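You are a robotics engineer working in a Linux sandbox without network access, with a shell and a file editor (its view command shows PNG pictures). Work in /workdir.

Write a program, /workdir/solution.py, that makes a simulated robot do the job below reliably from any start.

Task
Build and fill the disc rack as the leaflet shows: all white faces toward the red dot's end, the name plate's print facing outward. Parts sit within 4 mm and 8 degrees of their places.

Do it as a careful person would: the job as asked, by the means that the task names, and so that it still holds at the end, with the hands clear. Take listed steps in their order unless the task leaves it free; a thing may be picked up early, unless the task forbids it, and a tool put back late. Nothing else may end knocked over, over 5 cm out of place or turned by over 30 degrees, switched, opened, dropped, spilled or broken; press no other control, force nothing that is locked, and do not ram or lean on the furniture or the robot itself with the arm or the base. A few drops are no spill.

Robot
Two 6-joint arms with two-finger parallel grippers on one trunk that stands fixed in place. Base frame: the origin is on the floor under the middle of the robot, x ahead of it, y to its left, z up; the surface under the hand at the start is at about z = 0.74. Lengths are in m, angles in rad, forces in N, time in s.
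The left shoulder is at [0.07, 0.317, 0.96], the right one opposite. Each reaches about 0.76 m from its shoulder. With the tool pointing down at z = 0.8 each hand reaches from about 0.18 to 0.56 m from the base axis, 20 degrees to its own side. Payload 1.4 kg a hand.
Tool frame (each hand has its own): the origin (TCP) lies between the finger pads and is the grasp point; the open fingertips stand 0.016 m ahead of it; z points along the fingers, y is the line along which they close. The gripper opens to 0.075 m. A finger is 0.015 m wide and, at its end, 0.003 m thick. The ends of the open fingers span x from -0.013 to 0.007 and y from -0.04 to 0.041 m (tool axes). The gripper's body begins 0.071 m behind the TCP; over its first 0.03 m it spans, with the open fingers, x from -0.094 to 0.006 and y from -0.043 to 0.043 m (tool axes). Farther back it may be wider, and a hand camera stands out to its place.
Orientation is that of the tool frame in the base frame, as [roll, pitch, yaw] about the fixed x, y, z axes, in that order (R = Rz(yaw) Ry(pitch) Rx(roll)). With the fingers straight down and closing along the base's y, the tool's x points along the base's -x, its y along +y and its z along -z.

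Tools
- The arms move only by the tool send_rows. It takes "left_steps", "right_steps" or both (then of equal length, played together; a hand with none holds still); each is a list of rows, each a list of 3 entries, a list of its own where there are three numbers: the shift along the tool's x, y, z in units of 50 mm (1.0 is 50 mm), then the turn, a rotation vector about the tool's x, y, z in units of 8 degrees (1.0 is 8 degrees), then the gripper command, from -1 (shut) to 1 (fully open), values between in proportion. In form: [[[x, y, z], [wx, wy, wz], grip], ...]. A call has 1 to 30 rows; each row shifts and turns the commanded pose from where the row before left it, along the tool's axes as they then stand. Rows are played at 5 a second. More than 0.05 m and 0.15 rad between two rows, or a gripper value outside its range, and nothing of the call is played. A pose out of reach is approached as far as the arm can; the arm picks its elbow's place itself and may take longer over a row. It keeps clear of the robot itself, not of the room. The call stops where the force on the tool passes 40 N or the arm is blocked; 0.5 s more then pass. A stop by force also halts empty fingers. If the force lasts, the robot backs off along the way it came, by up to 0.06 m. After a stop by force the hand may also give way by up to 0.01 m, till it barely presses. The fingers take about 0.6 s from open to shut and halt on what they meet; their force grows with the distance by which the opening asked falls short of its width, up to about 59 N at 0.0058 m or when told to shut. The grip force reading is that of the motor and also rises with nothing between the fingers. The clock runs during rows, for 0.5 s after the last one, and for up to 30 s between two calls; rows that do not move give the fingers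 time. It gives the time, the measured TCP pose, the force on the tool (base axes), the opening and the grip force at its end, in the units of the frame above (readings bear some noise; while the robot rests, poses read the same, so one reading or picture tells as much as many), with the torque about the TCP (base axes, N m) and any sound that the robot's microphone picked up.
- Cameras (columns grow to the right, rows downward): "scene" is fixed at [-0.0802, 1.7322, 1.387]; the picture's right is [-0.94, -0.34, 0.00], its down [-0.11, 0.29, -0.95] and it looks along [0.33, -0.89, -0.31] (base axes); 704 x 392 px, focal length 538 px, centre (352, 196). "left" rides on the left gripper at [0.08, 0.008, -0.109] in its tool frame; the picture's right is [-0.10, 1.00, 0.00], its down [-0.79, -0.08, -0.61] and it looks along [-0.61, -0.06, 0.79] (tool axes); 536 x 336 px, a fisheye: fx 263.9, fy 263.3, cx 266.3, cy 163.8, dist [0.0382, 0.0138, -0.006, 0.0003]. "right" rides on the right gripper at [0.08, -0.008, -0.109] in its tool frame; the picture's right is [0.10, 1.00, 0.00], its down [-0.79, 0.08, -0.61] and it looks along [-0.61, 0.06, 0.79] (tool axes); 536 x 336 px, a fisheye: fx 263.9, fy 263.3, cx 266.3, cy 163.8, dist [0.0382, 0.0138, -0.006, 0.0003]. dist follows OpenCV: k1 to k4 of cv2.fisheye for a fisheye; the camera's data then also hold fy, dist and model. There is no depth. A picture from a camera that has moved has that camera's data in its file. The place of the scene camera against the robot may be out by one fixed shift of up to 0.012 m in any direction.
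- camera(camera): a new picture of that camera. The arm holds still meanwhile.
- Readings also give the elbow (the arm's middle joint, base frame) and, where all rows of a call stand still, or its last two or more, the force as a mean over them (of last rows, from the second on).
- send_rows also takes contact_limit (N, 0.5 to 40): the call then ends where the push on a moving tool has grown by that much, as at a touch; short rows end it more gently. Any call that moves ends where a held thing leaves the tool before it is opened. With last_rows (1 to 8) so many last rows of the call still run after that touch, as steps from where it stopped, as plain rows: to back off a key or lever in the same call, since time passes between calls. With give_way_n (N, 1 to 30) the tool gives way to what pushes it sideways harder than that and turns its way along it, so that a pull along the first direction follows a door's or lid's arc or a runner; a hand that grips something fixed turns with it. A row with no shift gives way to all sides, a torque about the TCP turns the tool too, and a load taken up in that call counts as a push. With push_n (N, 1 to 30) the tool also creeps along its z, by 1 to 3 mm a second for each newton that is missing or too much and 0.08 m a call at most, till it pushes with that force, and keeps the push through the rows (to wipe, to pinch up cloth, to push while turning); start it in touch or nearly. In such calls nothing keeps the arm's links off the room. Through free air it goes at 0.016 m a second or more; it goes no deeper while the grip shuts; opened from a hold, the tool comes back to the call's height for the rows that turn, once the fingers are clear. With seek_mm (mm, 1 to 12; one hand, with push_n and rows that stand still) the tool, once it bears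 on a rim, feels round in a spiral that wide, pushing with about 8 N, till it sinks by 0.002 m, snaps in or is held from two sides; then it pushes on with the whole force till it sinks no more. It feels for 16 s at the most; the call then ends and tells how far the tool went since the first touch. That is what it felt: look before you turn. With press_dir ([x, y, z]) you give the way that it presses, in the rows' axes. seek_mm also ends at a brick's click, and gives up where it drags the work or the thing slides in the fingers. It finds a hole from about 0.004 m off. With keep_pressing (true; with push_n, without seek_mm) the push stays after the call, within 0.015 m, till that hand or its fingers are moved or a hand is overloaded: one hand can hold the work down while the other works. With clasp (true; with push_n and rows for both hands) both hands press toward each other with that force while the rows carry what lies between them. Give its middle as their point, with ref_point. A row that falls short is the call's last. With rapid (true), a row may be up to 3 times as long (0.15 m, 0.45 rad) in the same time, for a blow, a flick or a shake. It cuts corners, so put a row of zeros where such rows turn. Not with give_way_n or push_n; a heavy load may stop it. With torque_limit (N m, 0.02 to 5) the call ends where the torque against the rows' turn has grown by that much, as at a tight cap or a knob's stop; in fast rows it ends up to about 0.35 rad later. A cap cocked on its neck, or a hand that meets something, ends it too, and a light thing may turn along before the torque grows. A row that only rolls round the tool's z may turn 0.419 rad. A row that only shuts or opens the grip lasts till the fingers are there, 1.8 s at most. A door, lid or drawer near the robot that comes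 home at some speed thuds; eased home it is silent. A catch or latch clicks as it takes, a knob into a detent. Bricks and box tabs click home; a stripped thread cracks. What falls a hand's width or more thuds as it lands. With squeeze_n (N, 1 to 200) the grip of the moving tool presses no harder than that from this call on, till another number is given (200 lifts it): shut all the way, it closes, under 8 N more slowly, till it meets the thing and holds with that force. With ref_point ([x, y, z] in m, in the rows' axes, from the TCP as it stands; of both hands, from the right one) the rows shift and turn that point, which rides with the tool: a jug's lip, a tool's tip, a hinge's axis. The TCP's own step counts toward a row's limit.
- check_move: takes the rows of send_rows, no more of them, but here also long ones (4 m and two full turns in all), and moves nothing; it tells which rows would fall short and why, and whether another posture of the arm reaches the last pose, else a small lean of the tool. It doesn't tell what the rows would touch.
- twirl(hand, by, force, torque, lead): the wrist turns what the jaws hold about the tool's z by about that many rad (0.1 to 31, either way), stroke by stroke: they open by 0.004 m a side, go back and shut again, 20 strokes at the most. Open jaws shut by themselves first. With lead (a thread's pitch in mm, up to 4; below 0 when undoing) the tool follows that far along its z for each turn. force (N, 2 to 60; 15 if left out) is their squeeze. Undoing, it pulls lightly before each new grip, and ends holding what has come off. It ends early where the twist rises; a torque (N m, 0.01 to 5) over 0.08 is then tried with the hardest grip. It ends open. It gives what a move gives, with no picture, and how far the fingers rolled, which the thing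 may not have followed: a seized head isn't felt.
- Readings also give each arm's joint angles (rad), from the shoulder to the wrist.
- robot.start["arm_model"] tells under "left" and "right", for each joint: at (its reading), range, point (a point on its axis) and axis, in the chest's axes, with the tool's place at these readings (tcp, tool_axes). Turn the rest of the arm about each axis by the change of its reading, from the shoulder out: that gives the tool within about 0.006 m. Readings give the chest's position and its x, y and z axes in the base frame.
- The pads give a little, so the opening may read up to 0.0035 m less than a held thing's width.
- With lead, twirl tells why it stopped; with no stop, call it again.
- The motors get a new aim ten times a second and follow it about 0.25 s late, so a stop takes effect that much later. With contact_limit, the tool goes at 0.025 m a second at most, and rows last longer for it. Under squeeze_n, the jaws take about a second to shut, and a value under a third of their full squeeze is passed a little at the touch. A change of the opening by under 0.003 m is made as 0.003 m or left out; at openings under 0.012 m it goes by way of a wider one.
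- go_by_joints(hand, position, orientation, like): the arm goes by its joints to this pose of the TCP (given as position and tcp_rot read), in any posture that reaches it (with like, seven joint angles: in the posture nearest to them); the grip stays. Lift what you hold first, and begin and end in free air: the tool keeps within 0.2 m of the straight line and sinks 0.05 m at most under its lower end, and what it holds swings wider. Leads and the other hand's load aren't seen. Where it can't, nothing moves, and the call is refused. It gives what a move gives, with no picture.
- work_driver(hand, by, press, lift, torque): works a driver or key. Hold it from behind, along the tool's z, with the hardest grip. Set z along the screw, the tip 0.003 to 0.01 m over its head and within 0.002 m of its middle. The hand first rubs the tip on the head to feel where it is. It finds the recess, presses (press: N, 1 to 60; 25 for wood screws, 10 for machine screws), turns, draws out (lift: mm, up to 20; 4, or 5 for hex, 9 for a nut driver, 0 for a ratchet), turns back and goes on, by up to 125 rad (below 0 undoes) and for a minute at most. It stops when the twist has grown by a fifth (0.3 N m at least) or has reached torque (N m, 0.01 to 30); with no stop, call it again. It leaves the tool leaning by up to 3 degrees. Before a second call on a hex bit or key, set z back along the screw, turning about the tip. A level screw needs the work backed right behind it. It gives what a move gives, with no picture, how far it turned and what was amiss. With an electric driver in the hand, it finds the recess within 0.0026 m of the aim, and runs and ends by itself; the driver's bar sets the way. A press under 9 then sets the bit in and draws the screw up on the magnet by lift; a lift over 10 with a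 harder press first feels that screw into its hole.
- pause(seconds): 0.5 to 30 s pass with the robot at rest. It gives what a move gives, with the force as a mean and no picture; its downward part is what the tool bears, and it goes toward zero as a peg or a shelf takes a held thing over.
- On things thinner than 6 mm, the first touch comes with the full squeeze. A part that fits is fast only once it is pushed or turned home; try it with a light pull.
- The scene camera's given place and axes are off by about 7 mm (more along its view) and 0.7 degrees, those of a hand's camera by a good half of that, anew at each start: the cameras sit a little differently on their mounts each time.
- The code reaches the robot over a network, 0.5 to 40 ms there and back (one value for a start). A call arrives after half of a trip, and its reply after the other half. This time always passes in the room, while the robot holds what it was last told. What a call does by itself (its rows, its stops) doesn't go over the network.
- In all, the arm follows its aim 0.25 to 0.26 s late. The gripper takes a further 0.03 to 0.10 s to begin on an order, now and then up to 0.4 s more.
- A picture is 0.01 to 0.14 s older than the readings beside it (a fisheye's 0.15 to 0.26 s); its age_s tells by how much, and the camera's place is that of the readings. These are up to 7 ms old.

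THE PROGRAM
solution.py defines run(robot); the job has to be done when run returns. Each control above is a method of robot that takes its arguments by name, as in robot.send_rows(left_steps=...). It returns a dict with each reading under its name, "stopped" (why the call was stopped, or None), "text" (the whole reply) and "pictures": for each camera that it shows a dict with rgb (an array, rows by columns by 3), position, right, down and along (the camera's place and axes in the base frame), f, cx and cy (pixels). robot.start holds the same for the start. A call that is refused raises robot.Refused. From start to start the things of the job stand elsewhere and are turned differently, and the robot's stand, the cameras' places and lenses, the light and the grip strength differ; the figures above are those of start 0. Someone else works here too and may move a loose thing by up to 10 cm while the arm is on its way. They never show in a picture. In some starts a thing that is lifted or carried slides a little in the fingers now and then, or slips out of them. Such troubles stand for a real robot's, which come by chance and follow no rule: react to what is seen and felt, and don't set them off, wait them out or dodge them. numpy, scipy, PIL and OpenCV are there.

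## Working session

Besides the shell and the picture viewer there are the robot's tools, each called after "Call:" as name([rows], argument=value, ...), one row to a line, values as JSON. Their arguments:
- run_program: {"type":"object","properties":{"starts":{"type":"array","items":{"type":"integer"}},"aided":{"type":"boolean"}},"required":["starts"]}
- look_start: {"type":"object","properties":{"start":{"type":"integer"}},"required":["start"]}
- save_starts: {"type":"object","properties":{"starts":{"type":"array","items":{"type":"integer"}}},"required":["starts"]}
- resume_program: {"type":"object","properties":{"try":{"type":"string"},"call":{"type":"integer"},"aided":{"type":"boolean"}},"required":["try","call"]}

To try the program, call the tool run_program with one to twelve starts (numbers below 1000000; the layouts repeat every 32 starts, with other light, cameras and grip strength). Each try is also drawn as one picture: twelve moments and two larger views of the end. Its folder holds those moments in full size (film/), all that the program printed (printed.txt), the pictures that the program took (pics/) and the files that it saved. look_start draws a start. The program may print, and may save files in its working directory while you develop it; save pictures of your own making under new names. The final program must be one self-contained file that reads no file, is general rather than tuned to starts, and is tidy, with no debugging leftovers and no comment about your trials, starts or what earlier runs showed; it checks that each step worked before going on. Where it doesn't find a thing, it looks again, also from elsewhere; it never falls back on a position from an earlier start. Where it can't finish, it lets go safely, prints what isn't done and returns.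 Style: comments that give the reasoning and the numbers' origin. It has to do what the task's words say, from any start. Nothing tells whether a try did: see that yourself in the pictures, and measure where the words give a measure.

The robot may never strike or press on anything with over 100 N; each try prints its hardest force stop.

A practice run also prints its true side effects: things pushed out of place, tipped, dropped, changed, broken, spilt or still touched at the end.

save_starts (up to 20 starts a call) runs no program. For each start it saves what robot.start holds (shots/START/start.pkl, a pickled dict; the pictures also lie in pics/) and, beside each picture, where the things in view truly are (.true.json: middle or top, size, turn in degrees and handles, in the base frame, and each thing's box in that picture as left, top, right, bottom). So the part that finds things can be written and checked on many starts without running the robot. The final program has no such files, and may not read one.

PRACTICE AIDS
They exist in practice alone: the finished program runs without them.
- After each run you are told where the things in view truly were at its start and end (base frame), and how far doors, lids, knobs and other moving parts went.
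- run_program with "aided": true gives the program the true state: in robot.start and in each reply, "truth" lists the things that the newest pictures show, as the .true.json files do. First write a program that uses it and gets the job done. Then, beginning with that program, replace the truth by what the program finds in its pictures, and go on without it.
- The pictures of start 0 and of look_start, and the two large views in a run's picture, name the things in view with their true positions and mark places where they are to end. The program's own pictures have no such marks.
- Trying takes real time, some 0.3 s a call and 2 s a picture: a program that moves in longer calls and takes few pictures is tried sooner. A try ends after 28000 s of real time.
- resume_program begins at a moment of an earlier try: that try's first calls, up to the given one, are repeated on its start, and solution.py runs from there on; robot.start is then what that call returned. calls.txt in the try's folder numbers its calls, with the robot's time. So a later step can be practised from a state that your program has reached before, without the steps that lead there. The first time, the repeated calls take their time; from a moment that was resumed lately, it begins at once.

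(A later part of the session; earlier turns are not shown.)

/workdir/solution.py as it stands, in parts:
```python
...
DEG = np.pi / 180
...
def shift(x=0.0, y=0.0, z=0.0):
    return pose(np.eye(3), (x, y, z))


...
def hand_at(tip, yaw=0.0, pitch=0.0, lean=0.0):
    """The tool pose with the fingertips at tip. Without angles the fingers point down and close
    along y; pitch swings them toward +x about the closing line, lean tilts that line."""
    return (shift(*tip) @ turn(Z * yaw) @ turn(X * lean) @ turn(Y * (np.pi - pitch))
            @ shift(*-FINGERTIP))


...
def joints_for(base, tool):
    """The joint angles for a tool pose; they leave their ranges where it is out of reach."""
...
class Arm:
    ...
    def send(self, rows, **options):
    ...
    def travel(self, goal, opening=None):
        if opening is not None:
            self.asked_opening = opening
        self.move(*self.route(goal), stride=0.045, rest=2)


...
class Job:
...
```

View /workdir/v/m.png

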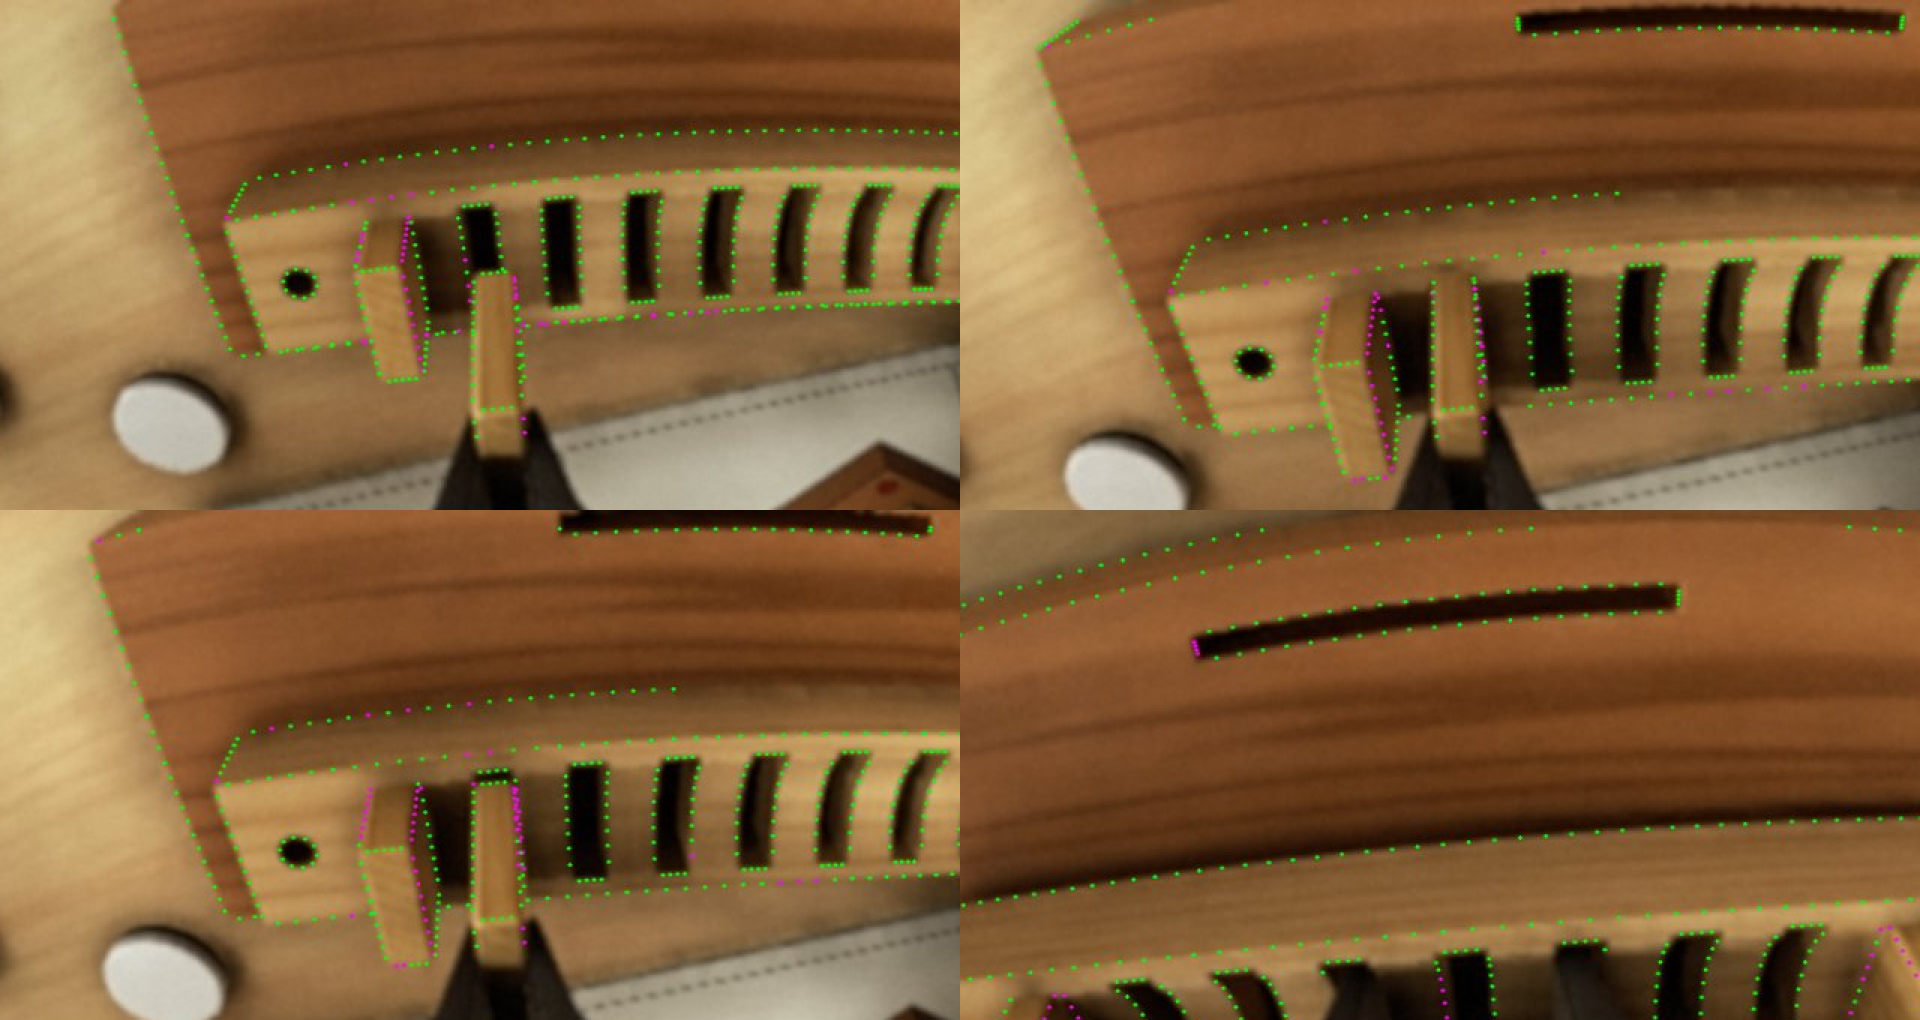

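```bash
cd /workdir && cat src/[0-6]*.py > solution.py && cat >> solution.py <<'E'
def run(robot):
    job=Job(robot); a=job.left; C=[a.reading.copy()]; send=a.send; f=open('id.txt','w')
    def s(rows,**k):
        for r in rows: C[0]=C[0]@r
        return send(rows,**k)
    a.send=s
    a.travel(hand_at((.49,.2,.86),0,10*DEG)); O=C[0][:3,3].copy()
    def show(t): print(t.ljust(6),'cmd',*['%5.1f'%v for v in (C[0][:3,3]-O)*1e3],' rd',*['%5.1f'%v for v in (a.reading[:3,3]-O)*1e3],' dq',*['%5.2f'%v for v in (a.joints-joints_for(a.base,C[0]))/DEG],' F',*['%5.1f'%v for v in a.force],file=f)
    def go(*ds):
        R=C[0][:3,:3].T; s([shift(*R@np.array(d)*1e-3) for d in ds])
    o=(0,0,0)
    show('arr')
    for i in range(6): go(o); show('')
    for d in [(1,0,0),(1,0,0),(-1,0,0),(-3,0,0),(0,1,0),(0,-1,0),(0,0,-10),(0,0,-10)]:
        go(d); show('step')
        for i in range(3): go(o); show('')
    for i in range(6): go((0,0,-2)); show('down')
    for i in range(3):
        go((0,0,12)); show('up'); go(*[(0,0,-3)]*4); show('down'); go(o); show('')
    f.close()
E
```

```text
(no output)
```

Call:
run_program(starts=[1], aided=true)

```text
start 1: the program ran to its end; ended at 44 s after 54 calls; force stops 0; side effects: none; picture: runs/008_start1/film.png
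truly, at the start (base frame, m): rack plinth middle [0.491, 0.236, 0.761], turned -102.0 degrees; rack rail middle [0.28, 0.29, 0.764], turned -37.0 degrees; divider middle [0.4, 0.546, 0.767], turned -79.0 degrees; divider middle [0.407, 0.511, 0.767], turned -79.0 degrees; divider middle [0.414, 0.475, 0.767], turned -79.0 degrees; divider middle [0.421, 0.44, 0.767], turned -79.0 degrees; divider middle [0.465, 0.559, 0.767], turned -79.0 degrees; divider middle [0.472, 0.523, 0.767], turned -79.0 degrees; divider middle [0.479, 0.488, 0.767], turned -79.0 degrees; name plate middle [0.528, 0.516, 0.761], turned -79.0 degrees; show disc middle [0.257, -0.067, 0.745], turned -118.0 degrees; show disc middle [0.245, 0.012, 0.745], turned -105.0 degrees; show disc middle [0.597, -0.099, 0.745], turned 31.0 degrees; show disc middle [0.398, 0.021, 0.745], turned -97.0 degrees; show disc middle [0.498, -0.046, 0.745], turned -79.0 degrees; show disc middle [0.491, -0.188, 0.745], turned -24.0 degrees
truly, at the end (base frame, m): rack plinth middle [0.491, 0.236, 0.761], turned -102.0 degrees; rack rail middle [0.28, 0.29, 0.764], turned -37.0 degrees; divider middle [0.4, 0.546, 0.767], turned -79.0 degrees; divider middle [0.407, 0.511, 0.767], turned -79.0 degrees; divider middle [0.414, 0.475, 0.767], turned -79.0 degrees; divider middle [0.421, 0.44, 0.767], turned -79.0 degrees; divider middle [0.465, 0.559, 0.767], turned -79.0 degrees; divider middle [0.472, 0.523, 0.767], turned -79.0 degrees; divider middle [0.479, 0.488, 0.767], turned -79.0 degrees; name plate middle [0.528, 0.516, 0.761], turned -79.0 degrees; show disc middle [0.257, -0.067, 0.745], turned -118.0 degrees; show disc middle [0.245, 0.012, 0.745], turned -105.0 degrees; show disc middle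 [0.597, -0.099, 0.745], turned 31.0 degrees; show disc middle [0.398, 0.021, 0.745], turned -97.0 degrees; show disc middle [0.498, -0.046, 0.745], turned -79.0 degrees; show disc middle [0.491, -0.188, 0.745], turned -24.0 degrees
```

```bash
cd /workdir && cat runs/008_start1/id.txt
```

```text
arr    cmd   0.0   0.0   0.0  rd  -0.0  -1.2   1.3  dq -0.07  0.08 -0.44  0.42  0.29  0.30  F  -5.6   1.5   0.0
       cmd   0.0   0.0   0.0  rd  -0.0  -1.2   1.3  dq -0.07  0.08 -0.44  0.42  0.29  0.30  F  -5.5   1.2  -0.3
       cmd   0.0   0.0   0.0  rd   0.1  -1.2   1.3  dq -0.07  0.11 -0.48  0.43  0.29  0.31  F  -4.8   1.3  -0.6
       cmd   0.0   0.0   0.0  rd   0.1  -1.2   1.3  dq -0.07  0.11 -0.48  0.43  0.29  0.31  F  -5.5   1.4  -0.3
       cmd   0.0   0.0   0.0  rd   0.1  -1.2   1.3  dq -0.07  0.11 -0.48  0.43  0.29  0.31  F  -5.1   1.1   0.0
       cmd   0.0   0.0   0.0  rd   0.1  -1.2   1.3  dq -0.07  0.11 -0.48  0.43  0.29  0.31  F  -5.3   1.0  -0.4
       cmd   0.0   0.0   0.0  rd   0.2  -1.3   1.3  dq -0.08  0.14 -0.53  0.45  0.29  0.30  F  -4.6   0.5  -0.5
step   cmd   1.0   0.0   0.0  rd   0.4  -0.7   0.2  dq -0.04  0.08 -0.19  0.29  0.25  0.22  F  -5.7   1.2  -0.8
       cmd   1.0   0.0   0.0  rd   0.4  -0.7   0.2  dq -0.04  0.08 -0.19  0.29  0.25  0.22  F  -4.6   1.4  -0.4
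       cmd   1.0   0.0   0.0  rd   0.5  -0.7   0.3  dq -0.03  0.10 -0.25  0.33  0.25  0.23  F  -4.8   1.3  -1.3
       cmd   1.0   0.0   0.0  rd   0.5  -0.7   0.3  dq -0.03  0.10 -0.25  0.33  0.25  0.23  F  -4.7   1.5  -0.9
step   cmd   2.0   0.0   0.0  rd   0.5  -0.7   0.3  dq -0.06 -0.14  0.18  0.15  0.24  0.20  F  -5.4   1.9  -0.2
       cmd   2.0   0.0   0.0  rd   0.6  -0.7   0.3  dq -0.06 -0.12  0.14  0.17  0.24  0.20  F  -4.4   1.2   0.1
       cmd   2.0   0.0   0.0  rd   0.6  -0.7   0.3  dq -0.06 -0.12  0.14  0.17  0.24  0.20  F  -4.7   0.6  -0.1
       cmd   2.0   0.0   0.0  rd   0.6  -0.7   0.3  dq -0.06 -0.12  0.14  0.17  0.24  0.20  F  -3.7   0.3   0.0
step   cmd   1.0   0.0   0.0  rd  -0.1  -1.1   0.0  dq -0.10 -0.01  0.02  0.18  0.25  0.27  F   3.7  -1.8  -0.5
       cmd   1.0   0.0   0.0  rd  -0.1  -1.1   0.0  dq -0.10 -0.01  0.02  0.18  0.25  0.27  F   3.5  -1.1   1.1
       cmd   1.0   0.0   0.0  rd  -0.1  -1.1   0.0  dq -0.10 -0.01  0.02  0.18  0.25  0.27  F   3.5  -1.1   0.3
       cmd   1.0   0.0   0.0  rd  -0.2  -1.3   0.3  dq -0.13 -0.03 -0.01  0.23  0.25  0.24  F   4.0   0.4  -0.3
step   cmd  -2.0   0.0   0.0  rd  -4.4  -0.6  -1.4  dq -0.06  0.00  0.32  0.14  0.32  0.31  F   8.4  -1.8  -0.4
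       cmd  -2.0   0.0   0.0  rd  -4.5  -0.5  -1.5  dq -0.05 -0.02  0.39  0.10  0.32  0.32  F   5.5  -1.4  -0.3
       cmd  -2.0   0.0   0.0  rd  -4.5  -0.4  -1.5  dq -0.03 -0.03  0.40  0.09  0.33  0.33  F   6.5  -1.5   0.2
       cmd  -2.0   0.0   0.0  rd  -4.5  -0.4  -1.5  dq -0.03 -0.03  0.40  0.09  0.33  0.33  F   5.4  -1.9   0.4
step   cmd  -2.0   1.0   0.0  rd  -4.1  -0.1  -1.6  dq -0.11  0.11  0.18  0.17  0.30  0.20  F   5.2  -0.4   0.5
       cmd  -2.0   1.0   0.0  rd  -4.2  -0.1  -1.6  dq -0.11  0.09  0.23  0.15  0.30  0.20  F   6.2  -1.0   0.5
       cmd  -2.0   1.0   0.0  rd  -4.2  -0.1  -1.6  dq -0.11  0.09  0.23  0.15  0.30  0.20  F   5.0  -1.7   1.1
       cmd  -2.0   1.0   0.0  rd  -4.2  -0.1  -1.6  dq -0.11  0.09  0.23  0.15  0.30  0.20  F   4.8  -1.1   0.3
step   cmd  -2.0   0.0   0.0  rd  -4.2  -0.1  -1.6  dq  0.01  0.03  0.32  0.11  0.33  0.32  F   4.8  -1.3  -0.4
       cmd  -2.0   0.0   0.0  rd  -4.2  -0.1  -1.6  dq  0.01  0.03  0.32  0.11  0.33  0.32  F   5.0  -0.4   0.0
       cmd  -2.0   0.0   0.0  rd  -4.2  -0.1  -1.6  dq  0.01  0.03  0.32  0.11  0.33  0.32  F   4.2  -0.2   1.1
       cmd  -2.0   0.0   0.0  rd  -4.2  -0.1  -1.6  dq  0.01  0.03  0.32  0.11  0.33  0.32  F   3.1  -1.1  -1.6
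step   cmd  -2.0   0.0 -10.0  rd  -4.2  -0.9  -8.7  dq -0.11 -0.35  0.29  0.24  0.24  0.21  F   1.6  -0.1   0.7
       cmd  -2.0   0.0 -10.0  rd  -4.2  -0.9  -8.7  dq -0.11 -0.35  0.29  0.24  0.24  0.21  F   1.8  -0.3   1.8
       cmd  -2.0   0.0 -10.0  rd  -4.2  -0.9  -8.8  dq -0.11 -0.34  0.30  0.22  0.24  0.21  F   0.5  -0.4   0.6
       cmd  -2.0   0.0 -10.0  rd  -4.3  -0.9  -8.8  dq -0.11 -0.36  0.34  0.21  0.24  0.21  F   1.5   0.6   1.7
step   cmd  -2.0   0.0 -20.0  rd  -3.7  -1.2 -17.8  dq -0.11 -0.52  0.38  0.08  0.31  0.22  F  -0.9   0.1   2.0
       cmd  -2.0   0.0 -20.0  rd  -3.8  -1.2 -17.8  dq -0.11 -0.54  0.42  0.06  0.31  0.22  F   0.1   0.1   2.1
       cmd  -2.0   0.0 -20.0  rd  -3.8  -1.2 -17.8  dq -0.10 -0.43  0.22  0.26  0.33  0.22  F  -0.6  -0.2   2.2
       cmd  -2.0   0.0 -20.0  rd  -3.9  -1.2 -17.9  dq -0.11 -0.45  0.28  0.22  0.33  0.22  F  -0.5  -0.8   1.8
down   cmd  -2.0   0.0 -22.0  rd  -3.2  -1.4 -20.3  dq -0.12 -0.37  0.23  0.07  0.30  0.21  F   0.1   0.2   2.0
down   cmd  -2.0   0.0 -24.0  rd  -2.9  -1.3 -22.6  dq -0.09 -0.17 -0.03  0.25  0.33  0.23  F  -0.8   0.3   2.2
down   cmd  -2.0   0.0 -26.0  rd  -4.1  -0.5 -25.4  dq -0.05 -0.31  0.39  0.10  0.24  0.21  F   0.7   0.0   1.6
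down   cmd  -2.0   0.0 -28.0  rd  -3.8  -0.8 -26.7  dq -0.05 -0.40  0.39  0.06  0.33  0.21  F  -0.9  -0.3   1.9
down   cmd  -2.0   0.0 -30.0  rd  -3.5  -0.8 -28.2  dq -0.04 -0.37  0.21  0.21  0.33  0.22  F   0.3  -0.4   1.6
down   cmd  -2.0   0.0 -32.0  rd  -3.3  -1.4 -31.0  dq -0.11 -0.24  0.18  0.11  0.32  0.16  F   0.0  -0.2   1.9
up     cmd  -2.0   0.0 -20.0  rd  -3.3  -1.5 -22.7  dq -0.16  0.12  0.43 -0.36  0.23  0.11  F  -0.1  -0.5  -1.6
down   cmd  -2.0   0.0 -32.0  rd  -3.1  -0.9 -30.8  dq -0.04 -0.23  0.12  0.16  0.32  0.17  F  -2.3  -0.2   1.1
       cmd  -2.0   0.0 -32.0  rd  -3.1  -0.9 -30.8  dq -0.04 -0.23  0.12  0.16  0.32  0.17  F  -1.6   0.9   1.0
up     cmd  -2.0   0.0 -20.0  rd  -3.4  -1.1 -22.4  dq -0.11  0.06  0.46 -0.33  0.22  0.10  F   0.6   0.5  -2.4
down   cmd  -2.0   0.0 -32.0  rd  -2.7  -0.7 -31.0  dq -0.02 -0.25  0.20 -0.01  0.30  0.20  F  -0.5   0.1   1.7
       cmd  -2.0   0.0 -32.0  rd  -2.8  -0.7 -31.0  dq -0.01 -0.16  0.05  0.17  0.33  0.20  F   0.2   0.5   2.7
up     cmd  -2.0   0.0 -20.0  rd  -3.2  -1.0 -22.9  dq -0.09  0.13  0.46 -0.40  0.23  0.12  F  -4.0   0.3  -1.7
down   cmd  -2.0   0.0 -32.0  rd  -2.7  -0.6 -31.0  dq -0.01 -0.13 -0.00  0.20  0.27  0.19  F   0.5  -0.3   1.8
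       cmd  -2.0   0.0 -32.0  rd  -2.7  -0.6 -31.0  dq -0.01 -0.13 -0.00  0.20  0.25  0.08  F   0.2   0.1   2.5
```

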